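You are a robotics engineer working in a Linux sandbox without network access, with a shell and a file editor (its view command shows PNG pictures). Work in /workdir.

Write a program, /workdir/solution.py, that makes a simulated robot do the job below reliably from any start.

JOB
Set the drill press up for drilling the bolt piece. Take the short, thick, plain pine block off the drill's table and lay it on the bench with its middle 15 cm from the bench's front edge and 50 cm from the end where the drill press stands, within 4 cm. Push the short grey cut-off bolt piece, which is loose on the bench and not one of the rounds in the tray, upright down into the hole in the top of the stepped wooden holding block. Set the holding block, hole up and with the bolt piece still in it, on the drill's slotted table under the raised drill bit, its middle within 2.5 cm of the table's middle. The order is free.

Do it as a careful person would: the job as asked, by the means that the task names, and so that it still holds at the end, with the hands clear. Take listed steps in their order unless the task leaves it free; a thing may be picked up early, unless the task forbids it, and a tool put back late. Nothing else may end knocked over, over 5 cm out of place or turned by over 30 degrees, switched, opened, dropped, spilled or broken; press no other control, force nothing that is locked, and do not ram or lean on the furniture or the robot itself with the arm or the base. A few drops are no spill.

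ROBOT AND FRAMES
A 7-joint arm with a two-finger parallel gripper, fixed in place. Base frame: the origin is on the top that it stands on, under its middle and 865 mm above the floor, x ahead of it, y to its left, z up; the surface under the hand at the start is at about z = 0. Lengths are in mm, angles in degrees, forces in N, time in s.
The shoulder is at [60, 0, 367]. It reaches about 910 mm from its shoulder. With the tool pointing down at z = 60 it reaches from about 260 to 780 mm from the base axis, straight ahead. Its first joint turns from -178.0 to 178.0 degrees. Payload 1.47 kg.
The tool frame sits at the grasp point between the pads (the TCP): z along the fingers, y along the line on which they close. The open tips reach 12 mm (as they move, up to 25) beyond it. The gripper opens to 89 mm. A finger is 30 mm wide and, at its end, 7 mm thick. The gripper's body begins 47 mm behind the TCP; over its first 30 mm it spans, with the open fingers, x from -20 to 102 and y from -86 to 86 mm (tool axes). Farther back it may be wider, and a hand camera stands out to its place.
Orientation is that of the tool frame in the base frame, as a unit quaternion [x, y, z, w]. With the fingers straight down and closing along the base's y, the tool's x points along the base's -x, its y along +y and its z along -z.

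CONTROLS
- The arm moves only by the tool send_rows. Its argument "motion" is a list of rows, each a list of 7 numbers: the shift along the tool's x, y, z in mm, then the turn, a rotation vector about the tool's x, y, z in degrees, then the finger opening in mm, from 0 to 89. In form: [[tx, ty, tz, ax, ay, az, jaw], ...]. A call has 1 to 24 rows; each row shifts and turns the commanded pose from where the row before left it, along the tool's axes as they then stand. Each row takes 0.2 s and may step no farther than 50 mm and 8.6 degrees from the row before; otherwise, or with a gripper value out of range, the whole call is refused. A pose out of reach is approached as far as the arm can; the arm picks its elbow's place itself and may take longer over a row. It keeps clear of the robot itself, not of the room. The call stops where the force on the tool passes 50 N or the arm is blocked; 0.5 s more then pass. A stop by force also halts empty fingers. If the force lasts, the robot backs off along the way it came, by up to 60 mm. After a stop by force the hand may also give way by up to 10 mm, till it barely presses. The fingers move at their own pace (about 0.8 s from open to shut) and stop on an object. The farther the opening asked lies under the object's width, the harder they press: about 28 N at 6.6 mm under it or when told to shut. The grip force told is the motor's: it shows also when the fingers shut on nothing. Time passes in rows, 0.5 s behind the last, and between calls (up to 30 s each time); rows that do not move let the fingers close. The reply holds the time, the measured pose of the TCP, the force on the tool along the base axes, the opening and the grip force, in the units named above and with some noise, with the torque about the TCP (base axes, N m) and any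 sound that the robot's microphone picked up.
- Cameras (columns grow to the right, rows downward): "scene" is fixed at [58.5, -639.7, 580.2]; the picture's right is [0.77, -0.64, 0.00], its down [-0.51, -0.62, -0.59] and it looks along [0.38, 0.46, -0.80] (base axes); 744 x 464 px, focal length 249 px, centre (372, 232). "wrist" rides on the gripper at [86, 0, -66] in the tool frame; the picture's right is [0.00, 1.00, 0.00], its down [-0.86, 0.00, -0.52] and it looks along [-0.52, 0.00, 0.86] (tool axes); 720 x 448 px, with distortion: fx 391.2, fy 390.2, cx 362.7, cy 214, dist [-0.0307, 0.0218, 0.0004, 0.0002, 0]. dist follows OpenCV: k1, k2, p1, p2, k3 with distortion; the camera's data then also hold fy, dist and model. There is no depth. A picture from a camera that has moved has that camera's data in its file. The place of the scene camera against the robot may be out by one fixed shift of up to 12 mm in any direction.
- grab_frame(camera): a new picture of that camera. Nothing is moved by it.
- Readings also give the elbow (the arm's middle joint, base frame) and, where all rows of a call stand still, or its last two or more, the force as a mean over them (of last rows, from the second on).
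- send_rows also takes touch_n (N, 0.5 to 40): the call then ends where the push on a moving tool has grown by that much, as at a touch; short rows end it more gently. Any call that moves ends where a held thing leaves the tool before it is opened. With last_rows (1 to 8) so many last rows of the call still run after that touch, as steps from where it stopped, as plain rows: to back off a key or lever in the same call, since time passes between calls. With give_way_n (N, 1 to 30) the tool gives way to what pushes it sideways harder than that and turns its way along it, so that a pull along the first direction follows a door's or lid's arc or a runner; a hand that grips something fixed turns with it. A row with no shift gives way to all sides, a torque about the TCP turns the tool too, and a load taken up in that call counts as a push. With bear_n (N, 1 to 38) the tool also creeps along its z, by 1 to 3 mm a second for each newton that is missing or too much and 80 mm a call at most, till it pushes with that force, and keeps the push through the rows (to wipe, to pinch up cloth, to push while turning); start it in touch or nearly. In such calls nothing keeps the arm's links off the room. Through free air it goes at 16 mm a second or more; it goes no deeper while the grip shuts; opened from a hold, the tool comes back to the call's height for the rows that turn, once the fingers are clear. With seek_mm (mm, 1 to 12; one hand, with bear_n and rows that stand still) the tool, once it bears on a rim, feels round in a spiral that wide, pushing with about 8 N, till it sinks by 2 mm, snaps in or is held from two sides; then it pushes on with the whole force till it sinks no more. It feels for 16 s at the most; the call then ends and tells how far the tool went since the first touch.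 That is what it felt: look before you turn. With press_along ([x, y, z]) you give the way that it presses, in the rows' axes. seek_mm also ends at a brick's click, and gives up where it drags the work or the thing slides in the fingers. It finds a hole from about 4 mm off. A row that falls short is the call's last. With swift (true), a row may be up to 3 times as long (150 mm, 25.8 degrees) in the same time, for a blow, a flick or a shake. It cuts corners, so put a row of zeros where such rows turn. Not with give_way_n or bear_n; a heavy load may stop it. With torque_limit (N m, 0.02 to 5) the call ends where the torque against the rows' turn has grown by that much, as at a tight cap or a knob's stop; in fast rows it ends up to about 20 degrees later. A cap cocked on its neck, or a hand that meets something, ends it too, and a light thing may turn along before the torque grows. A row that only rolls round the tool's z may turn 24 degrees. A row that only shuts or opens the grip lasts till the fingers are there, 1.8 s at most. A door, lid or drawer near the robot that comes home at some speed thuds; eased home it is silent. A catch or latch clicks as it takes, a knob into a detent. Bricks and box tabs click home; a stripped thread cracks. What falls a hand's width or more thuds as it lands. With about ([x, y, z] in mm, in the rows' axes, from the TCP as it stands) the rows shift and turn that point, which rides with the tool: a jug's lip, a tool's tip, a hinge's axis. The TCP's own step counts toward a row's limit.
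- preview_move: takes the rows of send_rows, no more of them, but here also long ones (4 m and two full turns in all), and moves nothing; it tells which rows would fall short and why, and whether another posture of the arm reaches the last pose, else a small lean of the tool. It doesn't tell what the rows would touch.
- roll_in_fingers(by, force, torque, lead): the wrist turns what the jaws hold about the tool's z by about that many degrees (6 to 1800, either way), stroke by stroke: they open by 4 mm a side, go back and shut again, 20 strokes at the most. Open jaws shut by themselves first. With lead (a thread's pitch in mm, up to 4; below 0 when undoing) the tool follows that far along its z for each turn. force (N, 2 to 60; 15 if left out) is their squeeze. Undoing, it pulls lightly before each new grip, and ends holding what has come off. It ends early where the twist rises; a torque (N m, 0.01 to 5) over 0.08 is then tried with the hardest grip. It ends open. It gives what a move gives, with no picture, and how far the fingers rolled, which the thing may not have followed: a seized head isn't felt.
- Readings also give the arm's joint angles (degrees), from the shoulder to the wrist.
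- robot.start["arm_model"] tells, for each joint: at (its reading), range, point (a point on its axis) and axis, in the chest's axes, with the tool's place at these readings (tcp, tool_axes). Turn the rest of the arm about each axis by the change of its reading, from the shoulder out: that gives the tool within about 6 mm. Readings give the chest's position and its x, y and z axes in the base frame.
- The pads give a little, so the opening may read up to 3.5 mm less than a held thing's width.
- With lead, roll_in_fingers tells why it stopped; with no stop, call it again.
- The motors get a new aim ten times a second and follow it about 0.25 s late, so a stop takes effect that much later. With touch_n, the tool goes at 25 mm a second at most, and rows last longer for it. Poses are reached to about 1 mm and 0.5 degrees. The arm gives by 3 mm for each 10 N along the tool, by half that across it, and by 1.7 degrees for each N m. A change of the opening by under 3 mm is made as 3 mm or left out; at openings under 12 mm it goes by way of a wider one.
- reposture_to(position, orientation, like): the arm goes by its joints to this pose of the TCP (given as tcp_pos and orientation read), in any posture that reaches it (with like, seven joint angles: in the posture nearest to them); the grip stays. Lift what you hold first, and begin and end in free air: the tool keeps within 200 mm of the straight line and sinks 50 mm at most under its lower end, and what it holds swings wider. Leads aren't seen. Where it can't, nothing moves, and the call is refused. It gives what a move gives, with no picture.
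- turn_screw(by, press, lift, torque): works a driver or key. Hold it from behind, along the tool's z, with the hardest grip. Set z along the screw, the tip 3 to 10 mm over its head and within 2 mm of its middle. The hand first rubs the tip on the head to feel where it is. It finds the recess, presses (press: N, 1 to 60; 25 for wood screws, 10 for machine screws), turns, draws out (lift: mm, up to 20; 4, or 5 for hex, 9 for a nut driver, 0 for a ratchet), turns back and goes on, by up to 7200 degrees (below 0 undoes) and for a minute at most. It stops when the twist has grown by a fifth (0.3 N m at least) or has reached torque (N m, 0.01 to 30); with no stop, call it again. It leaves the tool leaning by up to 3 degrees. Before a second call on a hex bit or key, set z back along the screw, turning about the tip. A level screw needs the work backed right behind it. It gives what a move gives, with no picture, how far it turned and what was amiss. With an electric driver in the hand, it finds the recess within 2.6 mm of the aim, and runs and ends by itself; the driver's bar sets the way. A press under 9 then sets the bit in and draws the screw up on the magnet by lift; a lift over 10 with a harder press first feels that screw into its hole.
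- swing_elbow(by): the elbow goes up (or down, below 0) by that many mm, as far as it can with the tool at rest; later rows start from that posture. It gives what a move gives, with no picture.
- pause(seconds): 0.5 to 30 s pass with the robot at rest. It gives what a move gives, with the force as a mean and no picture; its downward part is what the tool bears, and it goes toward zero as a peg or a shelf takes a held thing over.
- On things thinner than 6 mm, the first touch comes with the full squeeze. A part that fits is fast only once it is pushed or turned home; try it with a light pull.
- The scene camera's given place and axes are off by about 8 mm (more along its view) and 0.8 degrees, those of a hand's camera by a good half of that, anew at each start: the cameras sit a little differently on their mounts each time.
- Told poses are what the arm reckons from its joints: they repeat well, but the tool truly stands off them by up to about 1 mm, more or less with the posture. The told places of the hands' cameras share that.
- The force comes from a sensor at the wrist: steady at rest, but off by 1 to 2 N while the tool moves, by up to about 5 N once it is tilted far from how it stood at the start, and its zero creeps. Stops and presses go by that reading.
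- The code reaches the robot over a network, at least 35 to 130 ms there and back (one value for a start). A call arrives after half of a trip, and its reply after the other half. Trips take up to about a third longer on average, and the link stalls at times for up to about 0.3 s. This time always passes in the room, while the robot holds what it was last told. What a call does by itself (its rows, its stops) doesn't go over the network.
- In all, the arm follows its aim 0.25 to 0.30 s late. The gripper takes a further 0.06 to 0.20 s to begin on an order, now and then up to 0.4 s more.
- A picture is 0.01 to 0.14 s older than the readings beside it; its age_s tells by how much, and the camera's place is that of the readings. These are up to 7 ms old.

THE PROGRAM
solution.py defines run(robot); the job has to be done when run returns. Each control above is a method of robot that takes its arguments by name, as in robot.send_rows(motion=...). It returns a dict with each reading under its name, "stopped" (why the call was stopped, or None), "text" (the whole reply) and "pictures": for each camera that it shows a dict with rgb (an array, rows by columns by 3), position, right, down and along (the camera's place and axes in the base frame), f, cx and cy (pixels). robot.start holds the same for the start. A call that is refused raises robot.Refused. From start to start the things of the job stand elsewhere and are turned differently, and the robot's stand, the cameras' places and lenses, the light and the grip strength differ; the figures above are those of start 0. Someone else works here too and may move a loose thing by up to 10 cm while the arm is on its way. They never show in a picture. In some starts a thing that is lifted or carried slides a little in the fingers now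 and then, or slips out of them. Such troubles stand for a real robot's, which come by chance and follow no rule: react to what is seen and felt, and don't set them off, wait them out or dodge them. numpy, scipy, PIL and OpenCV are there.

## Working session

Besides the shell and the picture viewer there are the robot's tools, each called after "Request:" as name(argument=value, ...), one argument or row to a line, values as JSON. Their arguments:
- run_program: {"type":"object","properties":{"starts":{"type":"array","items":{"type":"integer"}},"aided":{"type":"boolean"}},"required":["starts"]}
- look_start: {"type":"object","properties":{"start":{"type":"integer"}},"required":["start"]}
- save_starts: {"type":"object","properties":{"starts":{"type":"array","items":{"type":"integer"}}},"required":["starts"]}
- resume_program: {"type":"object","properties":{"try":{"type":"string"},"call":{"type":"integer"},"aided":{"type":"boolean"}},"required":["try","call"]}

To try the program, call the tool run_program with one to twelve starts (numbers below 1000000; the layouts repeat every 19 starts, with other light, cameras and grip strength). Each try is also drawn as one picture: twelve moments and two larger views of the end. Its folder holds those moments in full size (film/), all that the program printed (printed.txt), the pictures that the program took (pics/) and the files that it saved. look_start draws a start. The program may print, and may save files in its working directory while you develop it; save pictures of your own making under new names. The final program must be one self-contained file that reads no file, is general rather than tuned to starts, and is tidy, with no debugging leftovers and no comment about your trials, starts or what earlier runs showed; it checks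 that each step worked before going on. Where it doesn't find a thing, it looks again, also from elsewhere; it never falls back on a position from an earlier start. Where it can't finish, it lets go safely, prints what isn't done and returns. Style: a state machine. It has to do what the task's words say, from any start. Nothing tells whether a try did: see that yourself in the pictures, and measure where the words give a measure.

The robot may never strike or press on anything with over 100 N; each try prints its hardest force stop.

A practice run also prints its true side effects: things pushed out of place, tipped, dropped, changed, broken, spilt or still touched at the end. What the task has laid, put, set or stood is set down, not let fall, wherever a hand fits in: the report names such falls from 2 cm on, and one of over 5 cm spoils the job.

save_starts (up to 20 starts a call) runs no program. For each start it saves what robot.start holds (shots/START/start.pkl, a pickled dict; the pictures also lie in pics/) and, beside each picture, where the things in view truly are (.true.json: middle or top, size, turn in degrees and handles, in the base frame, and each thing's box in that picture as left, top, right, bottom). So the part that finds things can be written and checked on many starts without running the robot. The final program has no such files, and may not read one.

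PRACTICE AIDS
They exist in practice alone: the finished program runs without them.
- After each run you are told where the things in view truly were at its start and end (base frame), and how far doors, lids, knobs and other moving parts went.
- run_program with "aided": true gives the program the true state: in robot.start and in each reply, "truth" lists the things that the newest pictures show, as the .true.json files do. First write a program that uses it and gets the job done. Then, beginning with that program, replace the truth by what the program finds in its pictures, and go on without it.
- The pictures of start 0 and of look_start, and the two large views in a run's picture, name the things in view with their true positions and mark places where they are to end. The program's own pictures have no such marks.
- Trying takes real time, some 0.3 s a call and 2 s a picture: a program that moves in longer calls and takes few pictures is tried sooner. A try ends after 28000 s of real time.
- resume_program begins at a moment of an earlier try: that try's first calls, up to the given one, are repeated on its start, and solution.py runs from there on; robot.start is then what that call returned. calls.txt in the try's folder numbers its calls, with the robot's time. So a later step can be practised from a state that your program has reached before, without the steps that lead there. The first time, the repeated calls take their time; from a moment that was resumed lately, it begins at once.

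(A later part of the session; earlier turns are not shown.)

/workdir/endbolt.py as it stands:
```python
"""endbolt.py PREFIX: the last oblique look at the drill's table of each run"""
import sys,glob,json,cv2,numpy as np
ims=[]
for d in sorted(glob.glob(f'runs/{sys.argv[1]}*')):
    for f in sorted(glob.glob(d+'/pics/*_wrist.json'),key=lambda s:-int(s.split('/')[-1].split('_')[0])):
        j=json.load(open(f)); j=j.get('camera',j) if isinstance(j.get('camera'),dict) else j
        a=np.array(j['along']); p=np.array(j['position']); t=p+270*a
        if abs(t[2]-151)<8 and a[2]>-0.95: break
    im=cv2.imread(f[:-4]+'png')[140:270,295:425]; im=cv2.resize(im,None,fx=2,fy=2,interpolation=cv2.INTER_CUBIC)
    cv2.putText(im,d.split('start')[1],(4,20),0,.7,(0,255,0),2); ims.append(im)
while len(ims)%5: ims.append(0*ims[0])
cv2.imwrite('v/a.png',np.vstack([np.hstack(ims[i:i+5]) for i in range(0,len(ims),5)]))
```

Request:
run_program(
  starts=[137,138,139,140,141,142,143,144,145,146,147,148],
)

```text
start 137: the program ran to its end; ended at 277 s after 207 calls; force stops 0; side effects: none; picture: runs/037_start137/film.png
truly, at the start (base frame, mm): pine packer middle [728.0, -332.0, 151.0], turned -45.0 degrees; workbench top [148.0, 276.0, 0.0], turned -45.0 degrees; cut-off bolt piece middle [701.0, -142.0, 14.0], turned -39.0 degrees; holding block bore top [444.0, -417.0, 23.0], turned -45.0 degrees; split holding block middle [441.0, -413.0, 23.0], turned -45.0 degrees; top of the drill table top [743.0, -318.0, 135.0], turned -45.0 degrees
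truly, at the end (base frame, mm): pine packer middle [232.0, -228.0, 16.0], turned -136.0 degrees; workbench top [148.0, 276.0, 0.0], turned -45.0 degrees; holding block bore top [738.0, -320.0, 157.0], turned -45.0 degrees; split holding block middle [735.0, -315.0, 158.0], turned -45.0 degrees; top of the drill table top [743.0, -318.0, 135.0], turned -45.0 degrees; clamp screw middle [407.0, -174.0, 13.0], turned to -0.0 degrees (shut -6120.0, open 10440.0); clamp pad middle [340.0, -107.0, 12.0], slid to 0.0 (shut -34.0, open 58.0); rusty screw clamp middle [358.0, -73.0, 12.0], turned -45.0 degrees; steel round middle [542.0, -62.0, 9.0], turned 70.0 degrees; steel round middle [572.0, -51.0, 9.0], turned 30.0 degrees; brass round middle [590.0, -77.0, 9.0], turned 115.0 degrees; aluminium round middle [608.0, -137.0, 9.0], turned 57.0 degrees; stock tray middle [594.0, -85.0, 8.0], turned -45.0 degrees; vice screw middle [213.0, 99.0, 43.0], turned to -0.0 degrees (shut -4200.0, open 3540.0); thread tap middle [368.0, 93.0, 9.0], turned 35.0 degrees; brass round middle [628.0, -81.0, 9.0], turned 37.0 degrees
truly, parts that move: quill lock lever turns from 0 (shut) to 90 (open) degrees: 90 at the start, 90 to 90 on the way, 90 at the end; start button slides from 0 (shut) to 4 (open) mm: -0 at the start, -0 to -0 on the way, -0 at the end; speed dial turns from 0 (shut) to 220 (open) degrees: -0 at the start, -0 to -0 on the way, -0 at the end; stop button slides from 0 (shut) to 4 (open) mm: -0 at the start, -0 to -0 on the way, -0 at the end; chuck collar turns from 0 (shut) to 360 (open) degrees: -0 at the start, -0 to -0 on the way, -0 at the end; chuck sleeve turns from -290 (shut) to 700 (open) degrees: 0 at the start, 0 to 0 on the way, 0 at the end; clamp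 screw turns from -6120 (shut) to 10440 (open) degrees: -0 at the start, -0 to -0 on the way, -0 at the end; work lamp button slides from 0 (shut) to 3 (open) mm: -0 at the start, -0 to -0 on the way, -0 at the end
pick_up: the holding block slipped out of the fingers
The drill press is set up.

start 138: the program ran to its end; ended at 230 s after 170 calls; force stops 0; side effects: none; picture: runs/037_start138/film.png
truly, at the start (base frame, mm): pine packer middle [764.0, -367.0, 151.0], turned -45.0 degrees; workbench top [184.0, 240.0, 0.0], turned -45.0 degrees; cut-off bolt piece middle [530.0, -147.0, 14.0], turned 165.0 degrees; holding block bore top [435.0, -385.0, 23.0], turned -45.0 degrees; split holding block middle [432.0, -381.0, 23.0], turned -45.0 degrees; top of the drill table top [778.0, -353.0, 135.0], turned -45.0 degrees; clamp pad middle [376.0, -142.0, 12.0], slid to 0.0 (shut -34.0, open 58.0); rusty screw clamp middle [394.0, -108.0, 12.0], turned -45.0 degrees; clamp screw middle [443.0, -209.0, 13.0], turned to -0.0 degrees (shut -6120.0, open 10440.0); quill lock lever middle [716.0, -348.0, 407.0], turned to 90.0 degrees (shut 0.0, open 90.0); steel round middle [578.0, -97.0, 9.0], turned 70.0 degrees; vice screw middle [248.0, 63.0, 43.0], turned to -0.0 degrees (shut -4200.0, open 3540.0); thread tap middle [403.0, 57.0, 9.0], turned 35.0 degrees; steel round middle [608.0, -86.0, 9.0], turned 30.0 degrees; start button middle [733.0, -394.0, 424.0], slid to -0.0 (shut 0.0, open 4.0); brass round middle [625.0, -112.0, 9.0], turned 115.0 degrees
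truly, at the end (base frame, mm): pine packer middle [271.0, -269.0, 16.0], turned -135.0 degrees; workbench top [184.0, 240.0, 0.0], turned -45.0 degrees; holding block bore top [777.0, -359.0, 157.0], turned -44.0 degrees; split holding block middle [774.0, -354.0, 158.0], turned -44.0 degrees; top of the drill table top [778.0, -353.0, 135.0], turned -45.0 degrees; clamp screw middle [443.0, -209.0, 13.0], turned to -0.0 degrees (shut -6120.0, open 10440.0); clamp pad middle [376.0, -142.0, 12.0], slid to 0.0 (shut -34.0, open 58.0); rusty screw clamp middle [394.0, -108.0, 12.0], turned -45.0 degrees; steel round middle [578.0, -97.0, 9.0], turned 70.0 degrees; steel round middle [608.0, -86.0, 9.0], turned 30.0 degrees; stock tray middle [629.0, -120.0, 8.0], turned -45.0 degrees; vice screw middle [248.0, 63.0, 43.0], turned to -0.0 degrees (shut -4200.0, open 3540.0); thread tap middle [403.0, 57.0, 9.0], turned 35.0 degrees; right bench drawer middle [411.0, -339.0, -122.0], slid to 0.0 (shut 0.0, open 340.0); quill lock lever middle [716.0, -348.0, 407.0], turned to 90.0 degrees (shut 0.0, open 90.0); centre punch middle [467.0, 113.0, 4.0], turned 45.0 degrees
truly, parts that move: clamp pad slides from -34 (shut) to 58 (open) mm: 0 at the start, 0 to 0 on the way, 0 at the end; clamp screw turns from -6120 (shut) to 10440 (open) degrees: -0 at the start, -0 to -0 on the way, -0 at the end; quill lock lever turns from 0 (shut) to 90 (open) degrees: 90 at the start, 90 to 90 on the way, 90 at the end; vice screw turns from -4200 (shut) to 3540 (open) degrees: -0 at the start, -0 to -0 on the way, -0 at the end; start button slides from 0 (shut) to 4 (open) mm: -0 at the start, -0 to -0 on the way, -0 at the end; speed dial turns from 0 (shut) to 220 (open) degrees: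 -0 at the start, -0 to -0 on the way, -0 at the end; stop button slides from 0 (shut) to 4 (open) mm: -0 at the start, -0 to -0 on the way, -0 at the end; chuck collar turns from 0 (shut) to 360 (open) degrees: -0 at the start, -0 to -0 on the way, -0 at the end
The drill press is set up.

start 139: the program ran to its end; ended at 231 s after 181 calls; force stops 0; side effects: none; picture: runs/037_start139/film.png
truly, at the start (base frame, mm): pine packer middle [799.0, -403.0, 151.0], turned -45.0 degrees; workbench top [219.0, 205.0, 0.0], turned -45.0 degrees; cut-off bolt piece middle [719.0, -264.0, 14.0], turned 16.0 degrees; holding block bore top [446.0, -438.0, 23.0], turned -45.0 degrees; split holding block middle [443.0, -433.0, 23.0], turned -45.0 degrees; top of the drill table top [813.0, -389.0, 135.0], turned -45.0 degrees; 12 mm drill bit middle [669.0, 123.0, 84.0], turned 75.0 degrees; 10 mm drill bit middle [645.0, 147.0, 75.0], turned -5.0 degrees; thread tap middle [438.0, 22.0, 9.0], turned 35.0 degrees; dip pot middle [622.0, 29.0, 25.0], turned -45.0 degrees; centre punch middle [502.0, 78.0, 4.0], turned 45.0 degrees; 8 mm drill bit middle [597.0, 195.0, 67.0], turned -85.0 degrees; rusty screw clamp middle [429.0, -143.0, 12.0], turned -45.0 degrees; vice screw middle [283.0, 28.0, 43.0], turned to -0.0 degrees (shut -4200.0, open 3540.0); 7 mm drill bit middle [573.0, 219.0, 63.0], turned -125.0 degrees; aluminium flat bar middle [396.0, 127.0, 5.0], turned -25.0 degrees
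truly, at the end (base frame, mm): pine packer middle [305.0, -299.0, 16.0], turned 44.0 degrees; workbench top [219.0, 205.0, 0.0], turned -45.0 degrees; holding block bore top [813.0, -394.0, 158.0], turned -44.0 degrees; split holding block middle [810.0, -390.0, 158.0], turned -44.0 degrees; top of the drill table top [813.0, -389.0, 135.0], turned -45.0 degrees; clamp pad middle [411.0, -178.0, 12.0], slid to 0.0 (shut -34.0, open 58.0); clamp screw middle [478.0, -244.0, 13.0], turned to -0.0 degrees (shut -6120.0, open 10440.0); rusty screw clamp middle [429.0, -143.0, 12.0], turned -45.0 degrees; right bench drawer middle [446.0, -374.0, -122.0], slid to 0.0 (shut 0.0, open 340.0)
truly, parts that move: vice screw turns from -4200 (shut) to 3540 (open) degrees: -0 at the start, -0 to -0 on the way, -0 at the end; quill lock lever turns from 0 (shut) to 90 (open) degrees: 90 at the start, 90 to 90 on the way, 90 at the end; start button slides from 0 (shut) to 4 (open) mm: -0 at the start, -0 to -0 on the way, -0 at the end; clamp screw turns from -6120 (shut) to 10440 (open) degrees: -0 at the start, -0 to -0 on the way, -0 at the end; speed dial turns from 0 (shut) to 220 (open) degrees: -0 at the start, -0 to -0 on the way, -0 at the end; clamp pad slides from -34 (shut) to 58 (open) mm: 0 at the start, 0 to 0 on the way, 0 at the end; stop button slides from 0 (shut) to 4 (open) mm: -0 at the start, -0 to -0 on the way, -0 at the end; work lamp button slides from 0 (shut) to 3 (open) mm: -0 at the start, -0 to -0 on the way, -0 at the end
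The drill press is set up.

start 140: the program ran to its end; ended at 223 s after 168 calls; force stops 0; side effects: none; picture: runs/037_start140/film.png
truly, at the start (base frame, mm): pine packer middle [728.0, -332.0, 151.0], turned -45.0 degrees; cut-off bolt piece middle [433.0, -308.0, 14.0], turned -149.0 degrees; holding block bore top [494.0, -414.0, 23.0], turned -45.0 degrees; split holding block middle [490.0, -410.0, 23.0], turned -45.0 degrees; top of the drill table top [743.0, -318.0, 135.0], turned -45.0 degrees; quill lock lever middle [681.0, -313.0, 407.0], turned to 90.0 degrees (shut 0.0, open 90.0); start button middle [697.0, -359.0, 424.0], slid to -0.0 (shut 0.0, open 4.0); speed dial middle [707.0, -377.0, 454.0], turned to -0.0 degrees (shut 0.0, open 220.0); clamp screw middle [407.0, -174.0, 13.0], turned to -0.0 degrees (shut -6120.0, open 10440.0); stop button middle [726.0, -384.0, 424.0], slid to -0.0 (shut 0.0, open 4.0); clamp pad middle [340.0, -107.0, 12.0], slid to 0.0 (shut -34.0, open 58.0)
truly, at the end (base frame, mm): pine packer middle [237.0, -232.0, 16.0], turned -135.0 degrees; holding block bore top [742.0, -323.0, 158.0], turned -44.0 degrees; split holding block middle [739.0, -319.0, 158.0], turned -44.0 degrees; top of the drill table top [743.0, -318.0, 135.0], turned -45.0 degrees; clamp screw middle [407.0, -174.0, 13.0], turned to -0.0 degrees (shut -6120.0, open 10440.0); clamp pad middle [340.0, -107.0, 12.0], slid to 0.0 (shut -34.0, open 58.0); rusty screw clamp middle [358.0, -73.0, 12.0], turned -45.0 degrees; steel round middle [542.0, -62.0, 9.0], turned 70.0 degrees; steel round middle [572.0, -51.0, 9.0], turned 30.0 degrees; brass round middle [590.0, -77.0, 9.0], turned 115.0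 degrees; aluminium round middle [608.0, -137.0, 9.0], turned 57.0 degrees; stock tray middle [594.0, -85.0, 8.0], turned -45.0 degrees; thread tap middle [368.0, 93.0, 9.0], turned 35.0 degrees; vice screw middle [213.0, 99.0, 43.0], turned to -0.0 degrees (shut -4200.0, open 3540.0); brass round middle [628.0, -81.0, 9.0], turned 37.0 degrees; aluminium round middle [646.0, -109.0, 9.0], turned 145.0 degrees
truly, parts that move: quill lock lever turns from 0 (shut) to 90 (open) degrees: 90 at the start, 90 to 90 on the way, 90 at the end; start button slides from 0 (shut) to 4 (open) mm: -0 at the start, -0 to -0 on the way, -0 at the end; speed dial turns from 0 (shut) to 220 (open) degrees: -0 at the start, -0 to -0 on the way, -0 at the end; clamp screw turns from -6120 (shut) to 10440 (open) degrees: -0 at the start, -0 to -0 on the way, -0 at the end; stop button slides from 0 (shut) to 4 (open) mm: -0 at the start, -0 to -0 on the way, -0 at the end; clamp pad slides from -34 (shut) to 58 (open) mm: 0 at the start, 0 to 0 on the way, 0 at the end; chuck collar turns from 0 (shut) to 360 (open) degrees: -0 at the start, -0 to -0 on the way, -0 at the end; chuck sleeve turns from -290 (shut) to 700 (open) degrees: 0 at the start, 0 to 0 on the way, 0 at the end
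The drill press is set up.

start 141: the program ran to its end; ended at 237 s after 177 calls; force stops 0; side effects: none; picture: runs/037_start141/film.png
truly, at the start (base frame, mm): pine packer middle [693.0, -297.0, 151.0], turned -45.0 degrees; workbench top [113.0, 311.0, 0.0], turned -45.0 degrees; cut-off bolt piece middle [503.0, -201.0, 14.0], turned -148.0 degrees; holding block bore top [342.0, -399.0, 23.0], turned -45.0 degrees; split holding block middle [339.0, -394.0, 23.0], turned -45.0 degrees; top of the drill table top [707.0, -283.0, 135.0], turned -45.0 degrees; quill lock lever middle [645.0, -278.0, 407.0], turned to 90.0 degrees (shut 0.0, open 90.0); start button middle [662.0, -324.0, 424.0], slid to -0.0 (shut 0.0, open 4.0); chuck collar middle [716.0, -289.0, 350.0], turned to -0.0 degrees (shut 0.0, open 360.0); chuck sleeve middle [716.0, -289.0, 326.0], turned to 0.0 degrees (shut -290.0, open 700.0); rusty screw clamp middle [323.0, -37.0, 12.0], turned -45.0 degrees; clamp pad middle [305.0, -72.0, 12.0], slid to 0.0 (shut -34.0, open 58.0); clamp screw middle [372.0, -138.0, 13.0], turned to -0.0 degrees (shut -6120.0, open 10440.0); 9.5 mm drill bit middle [716.0, -289.0, 260.0], turned -45.0 degrees
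truly, at the end (base frame, mm): pine packer middle [202.0, -196.0, 16.0], turned -135.0 degrees; workbench top [113.0, 311.0, 0.0], turned -45.0 degrees; cut-off bolt piece middle [709.0, -287.0, 171.0], turned 150.0 degrees; holding block bore top [708.0, -287.0, 157.0], turned -44.0 degrees; split holding block middle [705.0, -283.0, 158.0], turned -44.0 degrees; top of the drill table top [707.0, -283.0, 135.0], turned -45.0 degrees; clamp screw middle [372.0, -138.0, 13.0], turned to -0.0 degrees (shut -6120.0, open 10440.0); clamp pad middle [305.0, -72.0, 12.0], slid to 0.0 (shut -34.0, open 58.0); rusty screw clamp middle [323.0, -37.0, 12.0], turned -45.0 degrees; steel round middle [507.0, -26.0, 9.0], turned 70.0 degrees; aluminium round middle [573.0, -102.0, 9.0], turned 57.0 degrees; steel round middle [537.0, -16.0, 9.0], turned 30.0 degrees; brass round middle [555.0, -41.0, 9.0], turned 115.0 degrees; stock tray middle [559.0, -49.0, 8.0], turned -45.0 degrees; brass round middle [592.0, -46.0, 9.0], turned 37.0 degrees; aluminium round middle [610.0, -74.0, 9.0], turned 145.0 degrees
truly, parts that move: quill lock lever turns from 0 (shut) to 90 (open) degrees: 90 at the start, 90 to 90 on the way, 90 at the end; start button slides from 0 (shut) to 4 (open) mm: -0 at the start, -0 to -0 on the way, -0 at the end; chuck collar turns from 0 (shut) to 360 (open) degrees: -0 at the start, -0 to -0 on the way, -0 at the end; chuck sleeve turns from -290 (shut) to 700 (open) degrees: 0 at the start, 0 to 0 on the way, 0 at the end; clamp pad slides from -34 (shut) to 58 (open) mm: 0 at the start, 0 to 0 on the way, 0 at the end; clamp screw turns from -6120 (shut) to 10440 (open) degrees: -0 at the start, -0 to -0 on the way, -0 at the end; work lamp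 button slides from 0 (shut) to 3 (open) mm: -0 at the start, -0 to -0 on the way, -0 at the end; drill table turns from 0 (shut) to 60 (open) degrees: 0 at the start, 0 to 0 on the way, -0 at the end
The drill press is set up.

start 142: the program ran to its end; ended at 233 s after 171 calls; force stops 0; side effects: none; picture: runs/037_start142/film.png
truly, at the start (base frame, mm): pine packer middle [764.0, -367.0, 151.0], turned -45.0 degrees; workbench top [184.0, 240.0, 0.0], turned -45.0 degrees; cut-off bolt piece middle [395.0, -343.0, 14.0], turned 85.0 degrees; holding block bore top [323.0, -496.0, 23.0], turned -45.0 degrees; split holding block middle [319.0, -492.0, 23.0], turned -45.0 degrees; top of the drill table top [778.0, -353.0, 135.0], turned -45.0 degrees; quill lock lever middle [716.0, -348.0, 407.0], turned to 90.0 degrees (shut 0.0, open 90.0); clamp screw middle [443.0, -209.0, 13.0], turned to -0.0 degrees (shut -6120.0, open 10440.0); start button middle [733.0, -394.0, 424.0], slid to -0.0 (shut 0.0, open 4.0); clamp pad middle [376.0, -142.0, 12.0], slid to 0.0 (shut -34.0, open 58.0); speed dial middle [742.0, -413.0, 454.0], turned to -0.0 degrees (shut 0.0, open 220.0); rusty screw clamp middle [394.0, -108.0, 12.0], turned -45.0 degrees; stop button middle [762.0, -419.0, 424.0], slid to -0.0 (shut 0.0, open 4.0); chuck collar middle [787.0, -360.0, 350.0], turned to -0.0 degrees (shut 0.0, open 360.0); chuck sleeve middle [787.0, -360.0, 326.0], turned to 0.0 degrees (shut -290.0, open 700.0); 9.5 mm drill bit middle [787.0, -360.0, 260.0], turned -45.0 degrees
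truly, at the end (base frame, mm): pine packer middle [269.0, -271.0, 16.0], turned -135.0 degrees; workbench top [184.0, 240.0, 0.0], turned -45.0 degrees; holding block bore top [779.0, -359.0, 157.0], turned -44.0 degrees; split holding block middle [775.0, -355.0, 158.0], turned -44.0 degrees; top of the drill table top [778.0, -353.0, 135.0], turned -45.0 degrees; clamp screw middle [443.0, -209.0, 13.0], turned to -0.0 degrees (shut -6120.0, open 10440.0); clamp pad middle [376.0, -142.0, 12.0], slid to 0.0 (shut -34.0, open 58.0); rusty screw clamp middle [394.0, -108.0, 12.0], turned -45.0 degrees; steel round middle [578.0, -97.0, 9.0], turned 70.0 degrees; steel round middle [608.0, -86.0, 9.0], turned 30.0 degrees; stock tray middle [629.0, -120.0, 8.0], turned -45.0 degrees; vice screw middle [248.0, 63.0, 43.0], turned to -0.0 degrees (shut -4200.0, open 3540.0); thread tap middle [403.0, 57.0, 9.0], turned 35.0 degrees; right bench drawer middle [411.0, -339.0, -122.0], slid to 0.0 (shut 0.0, open 340.0); quill lock lever middle [716.0, -348.0, 407.0], turned to 90.0 degrees (shut 0.0, open 90.0); dip pot middle [587.0, 64.0, 25.0], turned -45.0 degrees
truly, parts that move: quill lock lever turns from 0 (shut) to 90 (open) degrees: 90 at the start, 90 to 90 on the way, 90 at the end; clamp screw turns from -6120 (shut) to 10440 (open) degrees: -0 at the start, -0 to -0 on the way, -0 at the end; start button slides from 0 (shut) to 4 (open) mm: -0 at the start, -0 to -0 on the way, -0 at the end; clamp pad slides from -34 (shut) to 58 (open) mm: 0 at the start, 0 to 0 on the way, 0 at the end; speed dial turns from 0 (shut) to 220 (open) degrees: -0 at the start, -0 to -0 on the way, -0 at the end; stop button slides from 0 (shut) to 4 (open) mm: -0 at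 the start, -0 to -0 on the way, -0 at the end; chuck collar turns from 0 (shut) to 360 (open) degrees: -0 at the start, -0 to -0 on the way, -0 at the end; chuck sleeve turns from -290 (shut) to 700 (open) degrees: 0 at the start, 0 to 0 on the way, 0 at the end
The drill press is set up.

start 143: the program ran to its end; ended at 241 s after 175 calls; force stops 0; side effects: none; picture: runs/037_start143/film.png
truly, at the start (base frame, mm): pine packer middle [764.0, -368.0, 151.0], turned -45.0 degrees; workbench top [184.0, 240.0, 0.0], turned -45.0 degrees; cut-off bolt piece middle [563.0, -240.0, 14.0], turned -92.0 degrees; holding block bore top [447.0, -406.0, 23.0], turned -45.0 degrees; split holding block middle [443.0, -402.0, 23.0], turned -45.0 degrees; top of the drill table top [778.0, -354.0, 135.0], turned -45.0 degrees; clamp screw middle [443.0, -209.0, 13.0], turned to -0.0 degrees (shut -6120.0, open 10440.0); clamp pad middle [376.0, -142.0, 12.0], slid to 0.0 (shut -34.0, open 58.0); quill lock lever middle [716.0, -349.0, 407.0], turned to 90.0 degrees (shut 0.0, open 90.0)
truly, at the end (base frame, mm): pine packer middle [271.0, -266.0, 16.0], turned -136.0 degrees; workbench top [184.0, 240.0, 0.0], turned -45.0 degrees; holding block bore top [779.0, -360.0, 158.0], turned -44.0 degrees; split holding block middle [775.0, -356.0, 158.0], turned -44.0 degrees; top of the drill table top [778.0, -354.0, 135.0], turned -45.0 degrees; clamp screw middle [443.0, -209.0, 13.0], turned to -0.0 degrees (shut -6120.0, open 10440.0); clamp pad middle [376.0, -142.0, 12.0], slid to 0.0 (shut -34.0, open 58.0); rusty screw clamp middle [394.0, -108.0, 12.0], turned -45.0 degrees; steel round middle [578.0, -97.0, 9.0], turned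 70.0 degrees; steel round middle [608.0, -87.0, 9.0], turned 30.0 degrees; aluminium round middle [643.0, -173.0, 9.0], turned 57.0 degrees; stock tray middle [629.0, -120.0, 8.0], turned -45.0 degrees; vice screw middle [248.0, 63.0, 43.0], turned to -0.0 degrees (shut -4200.0, open 3540.0); thread tap middle [403.0, 57.0, 9.0], turned 35.0 degrees; brass round middle [663.0, -117.0, 9.0], turned 37.0 degrees; right bench drawer middle [411.0, -339.0, -122.0], slid to 0.0 (shut 0.0, open 340.0)
truly, parts that move: clamp screw turns from -6120 (shut) to 10440 (open) degrees: -0 at the start, -0 to -0 on the way, -0 at the end; clamp pad slides from -34 (shut) to 58 (open) mm: 0 at the start, 0 to 0 on the way, 0 at the end; quill lock lever turns from 0 (shut) to 90 (open) degrees: 90 at the start, 90 to 90 on the way, 90 at the end; start button slides from 0 (shut) to 4 (open) mm: -0 at the start, -0 to -0 on the way, -0 at the end; speed dial turns from 0 (shut) to 220 (open) degrees: -0 at the start, -0 to -0 on the way, -0 at the end; stop button slides from 0 (shut) to 4 (open) mm: -0 at the start, -0 to -0 on the way, -0 at the end; quill slides from -36 (shut) to 14 (open) mm: -36 at the start, -36 to -36 on the way, -36 at the end; chuck collar turns from 0 (shut) to 360 (open) degrees: -0 at the start, -0 to -0 on the way, -0 at the end
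The drill press is set up.

start 144: the program ran to its end; ended at 609 s after 443 calls; force stops 0; side effects: none; picture: runs/037_start144/film.png
truly, at the start (base frame, mm): pine packer middle [658.0, -332.0, 151.0], turned -45.0 degrees; cut-off bolt piece middle [591.0, -206.0, 14.0], turned -154.0 degrees; holding block bore top [255.0, -475.0, 23.0], turned -45.0 degrees; split holding block middle [251.0, -471.0, 23.0], turned -45.0 degrees; top of the drill table top [672.0, -318.0, 135.0], turned -45.0 degrees; quill lock lever middle [610.0, -313.0, 407.0], turned to 90.0 degrees (shut 0.0, open 90.0); quill middle [681.0, -324.0, 427.0], slid to -36.0 (shut -36.0, open 14.0); chuck collar middle [681.0, -324.0, 350.0], turned to -0.0 degrees (shut 0.0, open 360.0); chuck sleeve middle [681.0, -324.0, 326.0], turned to 0.0 degrees (shut -290.0, open 700.0); belt guard lid middle [767.0, -221.0, 544.0], turned to -0.0 degrees (shut 0.0, open 105.0); start button middle [626.0, -359.0, 424.0], slid to -0.0 (shut 0.0, open 4.0); work lamp button middle [643.0, 318.0, 285.0], slid to -0.0 (shut 0.0, open 3.0); 12 mm drill bit middle [527.0, 194.0, 84.0], turned 75.0 degrees; 9.5 mm drill bit middle [681.0, -324.0, 260.0], turned -45.0 degrees; steel round middle [502.0, -51.0, 9.0], turned 30.0 degrees; brass round middle [519.0, -77.0, 9.0], turned 115.0 degrees
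truly, at the end (base frame, mm): pine packer middle [163.0, -228.0, 16.0], turned 45.0 degrees; holding block bore top [668.0, -322.0, 158.0], turned -45.0 degrees; split holding block middle [664.0, -317.0, 158.0], turned -45.0 degrees; top of the drill table top [672.0, -318.0, 135.0], turned -45.0 degrees; clamp screw middle [336.0, -174.0, 13.0], turned to 2.2 degrees (shut -6120.0, open 10440.0); clamp pad middle [270.0, -107.0, 13.0], slid to 0.0 (shut -34.0, open 58.0); rusty screw clamp middle [288.0, -73.0, 12.0], turned -45.0 degrees; right bench drawer middle [305.0, -303.0, -122.0], slid to 0.0 (shut 0.0, open 340.0); vice screw middle [142.0, 99.0, 43.0], turned to -0.0 degrees (shut -4200.0, open 3540.0); aluminium round middle [537.0, -137.0, 9.0], turned 57.0 degrees; stock tray middle [523.0, -85.0, 8.0], turned -45.0 degrees; thread tap middle [297.0, 93.0, 9.0], turned 35.0 degrees
truly, parts that move: quill lock lever turns from 0 (shut) to 90 (open) degrees: 90 at the start, 90 to 90 on the way, 90 at the end; quill slides from -36 (shut) to 14 (open) mm: -36 at the start, -36 to -36 on the way, -36 at the end; chuck collar turns from 0 (shut) to 360 (open) degrees: -0 at the start, -0 to -0 on the way, -0 at the end; chuck sleeve turns from -290 (shut) to 700 (open) degrees: 0 at the start, 0 to 0 on the way, 0 at the end; belt guard lid turns from 0 (shut) to 105 (open) degrees: -0 at the start, -0 to -0 on the way, -0 at the end; start button slides from 0 (shut) to 4 (open) mm: -0 at the start, -0 to -0 on the way, -0 at the end; work lamp button slides from 0 (shut) to 3 (open) mm: -0 at the start, -0 to -0 on the way, -0 at the end; speed dial turns from 0 (shut) to 220 (open) degrees: -0 at the start, -0 to -0 on the way, -0 at the end
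put_down: the pine block slipped out of the fingers
pick_up: the hand met something on its way
pick_up: the fingers did not get hold of the pine block
pick_up: the fingers did not get hold of the pine block
pick_up: the pine block slipped out of the fingers
put_down: the pine block slipped out of the fingers
The drill press is set up.

start 145: the program ran to its end; ended at 262 s after 205 calls; force stops 0; side effects: none; picture: runs/037_start145/film.png
truly, at the start (base frame, mm): pine packer middle [693.0, -368.0, 151.0], turned -45.0 degrees; cut-off bolt piece middle [254.0, -305.0, 14.0], turned -120.0 degrees; holding block bore top [317.0, -414.0, 23.0], turned -45.0 degrees; split holding block middle [313.0, -410.0, 23.0], turned -45.0 degrees; top of the drill table top [707.0, -354.0, 135.0], turned -45.0 degrees; quill lock lever middle [645.0, -349.0, 407.0], turned to 90.0 degrees (shut 0.0, open 90.0); start button middle [662.0, -395.0, 424.0], slid to -0.0 (shut 0.0, open 4.0); speed dial middle [671.0, -413.0, 454.0], turned to -0.0 degrees (shut 0.0, open 220.0); stop button middle [691.0, -419.0, 424.0], slid to -0.0 (shut 0.0, open 4.0); chuck collar middle [716.0, -360.0, 350.0], turned to -0.0 degrees (shut 0.0, open 360.0); chuck sleeve middle [716.0, -360.0, 326.0], turned to 0.0 degrees (shut -290.0, open 700.0); 9.5 mm drill bit middle [716.0, -360.0, 260.0], turned -45.0 degrees; clamp screw middle [372.0, -209.0, 13.0], turned to -0.0 degrees (shut -6120.0, open 10440.0); clamp pad middle [305.0, -142.0, 12.0], slid to 0.0 (shut -34.0, open 58.0); rusty screw clamp middle [323.0, -108.0, 12.0], turned -45.0 degrees
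truly, at the end (base frame, mm): pine packer middle [203.0, -261.0, 16.0], turned 45.0 degrees; holding block bore top [708.0, -359.0, 158.0], turned -44.0 degrees; split holding block middle [705.0, -354.0, 158.0], turned -44.0 degrees; top of the drill table top [707.0, -354.0, 135.0], turned -45.0 degrees; clamp screw middle [372.0, -209.0, 13.0], turned to -0.0 degrees (shut -6120.0, open 10440.0); clamp pad middle [305.0, -142.0, 12.0], slid to 0.0 (shut -34.0, open 58.0); rusty screw clamp middle [323.0, -108.0, 12.0], turned -45.0 degrees; steel round middle [507.0, -97.0, 9.0], turned 70.0 degrees; steel round middle [537.0, -87.0, 9.0], turned 30.0 degrees; brass round middle [555.0, -112.0, 9.0], turned 115.0 degrees; aluminium round middle [573.0, -173.0, 9.0], turned 57.0 degrees; stock tray middle [559.0, -120.0, 8.0], turned -45.0 degrees; vice screw middle [177.0, 63.0, 43.0], turned to -0.0 degrees (shut -4200.0, open 3540.0); thread tap middle [332.0, 57.0, 9.0], turned 35.0 degrees; aluminium round middle [610.0, -145.0, 9.0], turned 145.0 degrees; right bench drawer middle [340.0, -339.0, -122.0], slid to 0.0 (shut 0.0, open 340.0)
truly, parts that move: quill lock lever turns from 0 (shut) to 90 (open) degrees: 90 at the start, 90 to 90 on the way, 90 at the end; start button slides from 0 (shut) to 4 (open) mm: -0 at the start, -0 to -0 on the way, -0 at the end; speed dial turns from 0 (shut) to 220 (open) degrees: -0 at the start, -0 to -0 on the way, -0 at the end; stop button slides from 0 (shut) to 4 (open) mm: -0 at the start, -0 to -0 on the way, -0 at the end; chuck collar turns from 0 (shut) to 360 (open) degrees: -0 at the start, -0 to -0 on the way, -0 at the end; chuck sleeve turns from -290 (shut) to 700 (open) degrees: 0 at the start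, 0 to 0 on the way, 0 at the end; clamp screw turns from -6120 (shut) to 10440 (open) degrees: -0 at the start, -0 to -0 on the way, -0 at the end; clamp pad slides from -34 (shut) to 58 (open) mm: 0 at the start, 0 to 0 on the way, 0 at the end
pick_up: the pine block has moved
The drill press is set up.

start 146: the program ran to its end; ended at 238 s after 179 calls; force stops 0; side effects: none; picture: runs/037_start146/film.png
truly, at the start (base frame, mm): pine packer middle [764.0, -367.0, 151.0], turned -45.0 degrees; cut-off bolt piece middle [518.0, -423.0, 14.0], turned -128.0 degrees; holding block bore top [393.0, -392.0, 23.0], turned -45.0 degrees; split holding block middle [390.0, -387.0, 23.0], turned -45.0 degrees; top of the drill table top [778.0, -353.0, 135.0], turned -45.0 degrees; quill lock lever middle [716.0, -348.0, 407.0], turned to 90.0 degrees (shut 0.0, open 90.0); rusty screw clamp middle [394.0, -108.0, 12.0], turned -45.0 degrees; clamp pad middle [376.0, -142.0, 12.0], slid to 0.0 (shut -34.0, open 58.0); clamp screw middle [443.0, -209.0, 13.0], turned to -0.0 degrees (shut -6120.0, open 10440.0); steel round middle [578.0, -97.0, 9.0], turned 70.0 degrees; start button middle [733.0, -394.0, 424.0], slid to -0.0 (shut 0.0, open 4.0); steel round middle [608.0, -86.0, 9.0], turned 30.0 degrees; brass round middle [625.0, -112.0, 9.0], turned 115.0 degrees; thread tap middle [403.0, 57.0, 9.0], turned 35.0 degrees; quill middle [787.0, -360.0, 427.0], slid to -36.0 (shut -36.0, open 14.0); chuck collar middle [787.0, -360.0, 350.0], turned to -0.0 degrees (shut 0.0, open 360.0)
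truly, at the end (base frame, mm): pine packer middle [270.0, -267.0, 16.0], turned -135.0 degrees; holding block bore top [777.0, -357.0, 158.0], turned -44.0 degrees; split holding block middle [773.0, -353.0, 158.0], turned -44.0 degrees; top of the drill table top [778.0, -353.0, 135.0], turned -45.0 degrees; clamp screw middle [443.0, -209.0, 13.0], turned to -0.0 degrees (shut -6120.0, open 10440.0); clamp pad middle [376.0, -142.0, 12.0], slid to 0.0 (shut -34.0, open 58.0); rusty screw clamp middle [394.0, -108.0, 12.0], turned -45.0 degrees; steel round middle [578.0, -97.0, 9.0], turned 70.0 degrees; steel round middle [608.0, -86.0, 9.0], turned 30.0 degrees; stock tray middle [629.0, -120.0, 8.0], turned -45.0 degrees; vice screw middle [248.0, 63.0, 43.0], turned to -0.0 degrees (shut -4200.0, open 3540.0); thread tap middle [403.0, 57.0, 9.0], turned 35.0 degrees; right bench drawer middle [411.0, -339.0, -122.0], slid to 0.0 (shut 0.0, open 340.0); dip pot middle [587.0, 64.0, 25.0], turned -45.0 degrees; quill lock lever middle [716.0, -348.0, 407.0], turned to 90.0 degrees (shut 0.0, open 90.0); centre punch middle [467.0, 113.0, 4.0], turned 45.0 degrees
truly, parts that move: quill lock lever turns from 0 (shut) to 90 (open) degrees: 90 at the start, 90 to 90 on the way, 90 at the end; clamp pad slides from -34 (shut) to 58 (open) mm: 0 at the start, 0 to 0 on the way, 0 at the end; clamp screw turns from -6120 (shut) to 10440 (open) degrees: -0 at the start, -0 to -0 on the way, -0 at the end; start button slides from 0 (shut) to 4 (open) mm: -0 at the start, -0 to -0 on the way, -0 at the end; quill slides from -36 (shut) to 14 (open) mm: -36 at the start, -36 to -36 on the way, -36 at the end; chuck collar turns from 0 (shut) to 360 (open) degrees: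 -0 at the start, -0 to -0 on the way, -0 at the end; speed dial turns from 0 (shut) to 220 (open) degrees: -0 at the start, -0 to -0 on the way, -0 at the end; stop button slides from 0 (shut) to 4 (open) mm: -0 at the start, -0 to -0 on the way, -0 at the end
insert_bolt: the hole is not where the holding block was
The drill press is set up.

start 147: the program ran to its end; ended at 390 s after 295 calls; force stops 0; side effects: none; picture: runs/037_start147/film.png
truly, at the start (base frame, mm): pine packer middle [799.0, -403.0, 151.0], turned -45.0 degrees; workbench top [219.0, 205.0, 0.0], turned -45.0 degrees; cut-off bolt piece middle [642.0, -317.0, 14.0], turned 169.0 degrees; holding block bore top [417.0, -459.0, 23.0], turned -45.0 degrees; split holding block middle [413.0, -454.0, 23.0], turned -45.0 degrees; top of the drill table top [813.0, -389.0, 135.0], turned -45.0 degrees
truly, at the end (base frame, mm): pine packer middle [303.0, -301.0, 16.0], turned 45.0 degrees; holding block bore top [813.0, -393.0, 158.0], turned -44.0 degrees; split holding block middle [810.0, -388.0, 158.0], turned -44.0 degrees; top of the drill table top [813.0, -389.0, 135.0], turned -45.0 degrees; clamp pad middle [411.0, -178.0, 12.0], slid to 0.0 (shut -34.0, open 58.0); clamp screw middle [478.0, -244.0, 13.0], turned to -0.0 degrees (shut -6120.0, open 10440.0); rusty screw clamp middle [429.0, -143.0, 12.0], turned -45.0 degrees; right bench drawer middle [446.0, -374.0, -122.0], slid to 0.0 (shut 0.0, open 340.0); thread tap middle [438.0, 22.0, 9.0], turned 35.0 degrees; stock tray middle [665.0, -155.0, 8.0], turned -45.0 degrees; drill vice middle [228.0, 83.0, 28.0], turned -45.0 degrees
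truly, parts that move: quill lock lever turns from 0 (shut) to 90 (open) degrees: 90 at the start, 90 to 90 on the way, 90 at the end; start button slides from 0 (shut) to 4 (open) mm: -0 at the start, -0 to -0 on the way, -0 at the end; clamp screw turns from -6120 (shut) to 10440 (open) degrees: -0 at the start, -0 to -0 on the way, -0 at the end; speed dial turns from 0 (shut) to 220 (open) degrees: -0 at the start, -0 to -0 on the way, -0 at the end; clamp pad slides from -34 (shut) to 58 (open) mm: 0 at the start, 0 to 0 on the way, 0 at the end; stop button slides from 0 (shut) to 4 (open) mm: -0 at the start, -0 to -0 on the way, -0 at the end; work lamp button slides from 0 (shut) to 3 (open) mm: -0 at the start, -0 to -0 on the way, -0 at the end; vice screw turns from -4200 (shut) to 3540 (open) degrees: -0 at the start, -0 to -0 on the way, -0 at the end
insert_bolt: the bolt piece slipped out of the fingers
put_down: the pine block slipped out of the fingers
The drill press is set up.

start 148: the program ran to its end; ended at 242 s after 172 calls; force stops 0; side effects: none; picture: runs/037_start148/film.png
truly, at the start (base frame, mm): pine packer middle [900.0, 230.0, 151.0], turned 0.0 degrees; cut-off bolt piece middle [633.0, 11.0, 14.0], turned -37.0 degrees; holding block bore top [790.0, -65.0, 23.0], turned 0.0 degrees; split holding block middle [785.0, -64.0, 23.0], turned 0.0 degrees; top of the drill table top [900.0, 250.0, 135.0], turned 0.0 degrees; vice screw middle [231.0, 170.0, 43.0], turned to -0.0 degrees (shut -4200.0, open 3540.0); rusty screw clamp middle [455.0, 152.0, 12.0], turned 0.0 degrees; clamp pad middle [466.0, 115.0, 12.0], slid to 0.0 (shut -34.0, open 58.0); thread tap middle [345.0, 275.0, 9.0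], turned 80.0 degrees; clamp screw middle [561.0, 115.0, 13.0], turned to -0.0 degrees (shut -6120.0, open 10440.0); centre punch middle [350.0, 360.0, 4.0], turned 90.0 degrees; aluminium flat bar middle [240.0, 320.0, 5.0], turned 20.0 degrees; steel round middle [577.0, 290.0, 9.0], turned 115.0 degrees; drill vice middle [153.0, 170.0, 28.0], turned 0.0 degrees; dip pot middle [470.0, 410.0, 25.0], turned 0.0 degrees; steel round middle [591.0, 319.0, 9.0], turned 75.0 degrees
truly, at the end (base frame, mm): pine packer middle [478.0, -50.0, 16.0], turned 89.0 degrees; holding block bore top [904.0, 248.0, 157.0], turned 2.0 degrees; split holding block middle [898.0, 248.0, 158.0], turned 2.0 degrees; top of the drill table top [900.0, 250.0, 135.0], turned 0.0 degrees; clamp pad middle [466.0, 115.0, 12.0], slid to 0.0 (shut -34.0, open 58.0); clamp screw middle [561.0, 115.0, 13.0], turned to -0.0 degrees (shut -6120.0, open 10440.0); rusty screw clamp middle [455.0, 152.0, 12.0], turned 0.0 degrees; steel round middle [577.0, 290.0, 9.0], turned 115.0 degrees; vice screw middle [231.0, 170.0, 43.0], turned to -0.0 degrees (shut -4200.0, open 3540.0); thread tap middle [345.0, 275.0, 9.0], turned 80.0 degrees; steel round middle [591.0, 319.0, 9.0], turned 75.0 degrees; brass round middle [622.0, 313.0, 9.0], turned 160.0 degrees; stock tray middle [630.0, 310.0, 8.0], turned 0.0 degrees; right bench drawer middle [630.0, 1.0, -122.0], slid to 0.0 (shut 0.0, open 340.0); centre punch middle [350.0, 360.0, 4.0], turned 90.0 degrees; dip pot middle [470.0, 410.0, 25.0], turned 0.0 degrees
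truly, parts that move: vice screw turns from -4200 (shut) to 3540 (open) degrees: -0 at the start, -0 to -0 on the way, -0 at the end; clamp pad slides from -34 (shut) to 58 (open) mm: 0 at the start, 0 to 0 on the way, 0 at the end; clamp screw turns from -6120 (shut) to 10440 (open) degrees: -0 at the start, -0 to -0 on the way, -0 at the end; drill table turns from 0 (shut) to 60 (open) degrees: 0 at the start, 0 to 0 on the way, -0 at the end; belt guard lid turns from 0 (shut) to 105 (open) degrees: -0 at the start, -0 to -0 on the way, -0 at the end; table collar slides from 0 (shut) to 130 (open) mm: -0 at the start, -0 to -0 on the way, -0 at the end; chuck sleeve turns from -290 (shut) to 700 (open) degrees: 0 at the start, 0 to 0 on the way, 0 at the end; right bench drawer slides from 0 (shut) to 340 (open) mm: 0 at the start, 0 to 0 on the way, 0 at the end
The drill press is set up.
```

```bash
cd /workdir && cmp solution.py solution_036.py && echo same && python endbolt.py 037 && ls v/a.png && ls runs | tail -15
```

```text
same
v/a.png
035_start80
036_start69
036_start73
037_start137
037_start138
037_start139
037_start140
037_start141
037_start142
037_start143
037_start144
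037_start145
037_start146
037_start147
037_start148
```

View /workdir/v/a.png

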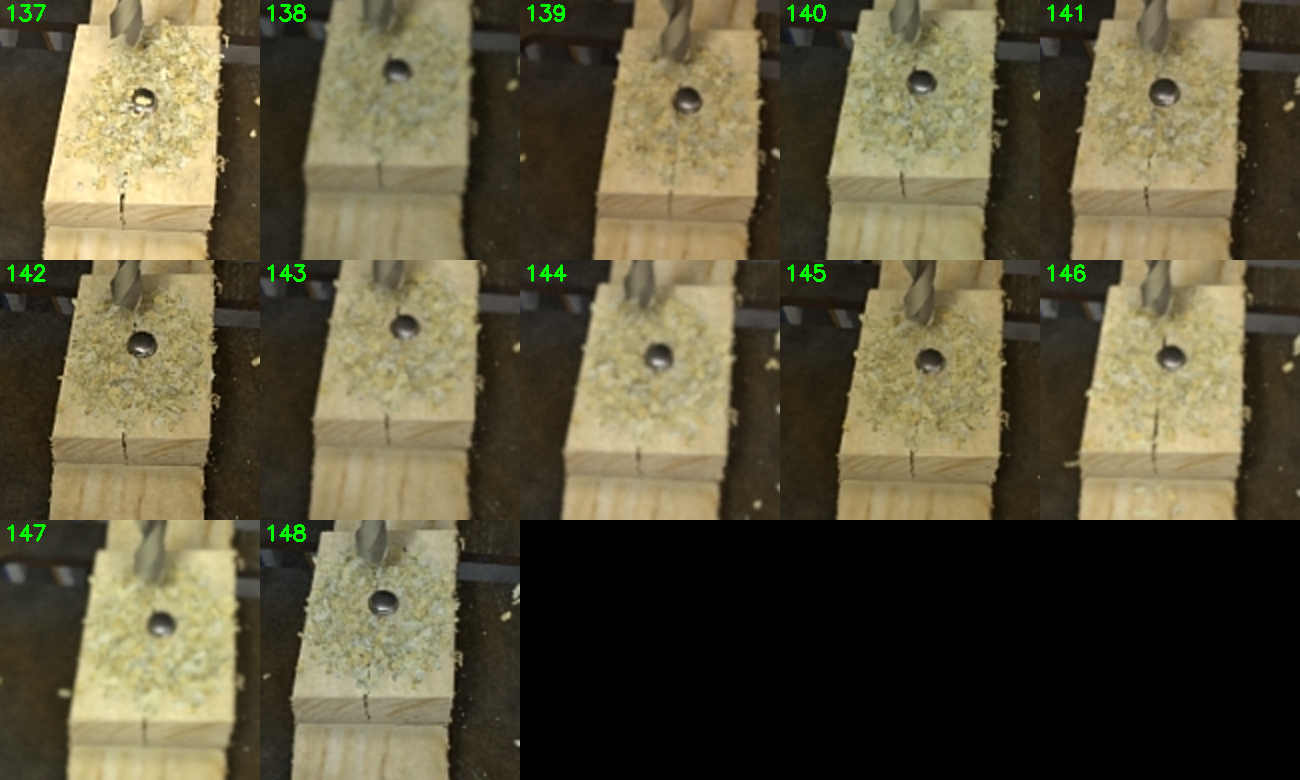

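```bash
cd /workdir && cat endbolt.py && cat runs/037_start144/printed.txt && ls runs/037_start144 runs/037_start144/pics | head -80
```

```text
"""endbolt.py PREFIX: the last oblique look at the drill's table of each run"""
import sys,glob,json,cv2,numpy as np
ims=[]
for d in sorted(glob.glob(f'runs/{sys.argv[1]}*')):
    for f in sorted(glob.glob(d+'/pics/*_wrist.json'),key=lambda s:-int(s.split('/')[-1].split('_')[0])):
        j=json.load(open(f)); j=j.get('camera',j) if isinstance(j.get('camera'),dict) else j
        a=np.array(j['along']); p=np.array(j['position']); t=p+270*a
        if abs(t[2]-151)<8 and a[2]>-0.95: break
    im=cv2.imread(f[:-4]+'png')[140:270,295:425]; im=cv2.resize(im,None,fx=2,fy=2,interpolation=cv2.INTER_CUBIC)
    cv2.putText(im,d.split('start')[1],(4,20),0,.7,(0,255,0),2); ims.append(im)
while len(ims)%5: ims.append(0*ims[0])
cv2.imwrite('v/a.png',np.vstack([np.hstack(ims[i:i+5]) for i in range(0,len(ims),5)]))
put_down: the pine block slipped out of the fingers
pick_up: the hand met something on its way
pick_up: the fingers did not get hold of the pine block
pick_up: the fingers did not get hold of the pine block
pick_up: the pine block slipped out of the fingers
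put_down: the pine block slipped out of the fingers
The drill press is set up.
runs/037_start144:
calls.txt
film
film.png
pics
printed.txt
solution.py

runs/037_start144/pics:
000_scene.json
000_scene.png
000_wrist.json
000_wrist.png
003_wrist.json
003_wrist.png
007_wrist.json
007_wrist.png
011_wrist.json
011_wrist.png
014_wrist.json
014_wrist.png
018_wrist.json
018_wrist.png
021_wrist.json
021_wrist.png
025_wrist.json
025_wrist.png
028_wrist.json
028_wrist.png
032_wrist.json
032_wrist.png
037_wrist.json
037_wrist.png
042_wrist.json
042_wrist.png
045_wrist.json
045_wrist.png
049_wrist.json
049_wrist.png
065_wrist.json
065_wrist.png
080_wrist.json
080_wrist.png
083_wrist.json
083_wrist.png
101_wrist.json
101_wrist.png
107_wrist.json
107_wrist.png
114_wrist.json
114_wrist.png
119_wrist.json
119_wrist.png
123_wrist.json
123_wrist.png
142_wrist.json
142_wrist.png
149_wrist.json
149_wrist.png
152_wrist.json
152_wrist.png
156_wrist.json
156_wrist.png
159_wrist.json
159_wrist.png
162_wrist.json
162_wrist.png
167_wrist.json
167_wrist.png
170_wrist.json
170_wrist.png
174_wrist.json
174_wrist.png
200_wrist.json
200_wrist.png
203_wrist.json
203_wrist.png
206_wrist.json
206_wrist.png
229_wrist.json
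```

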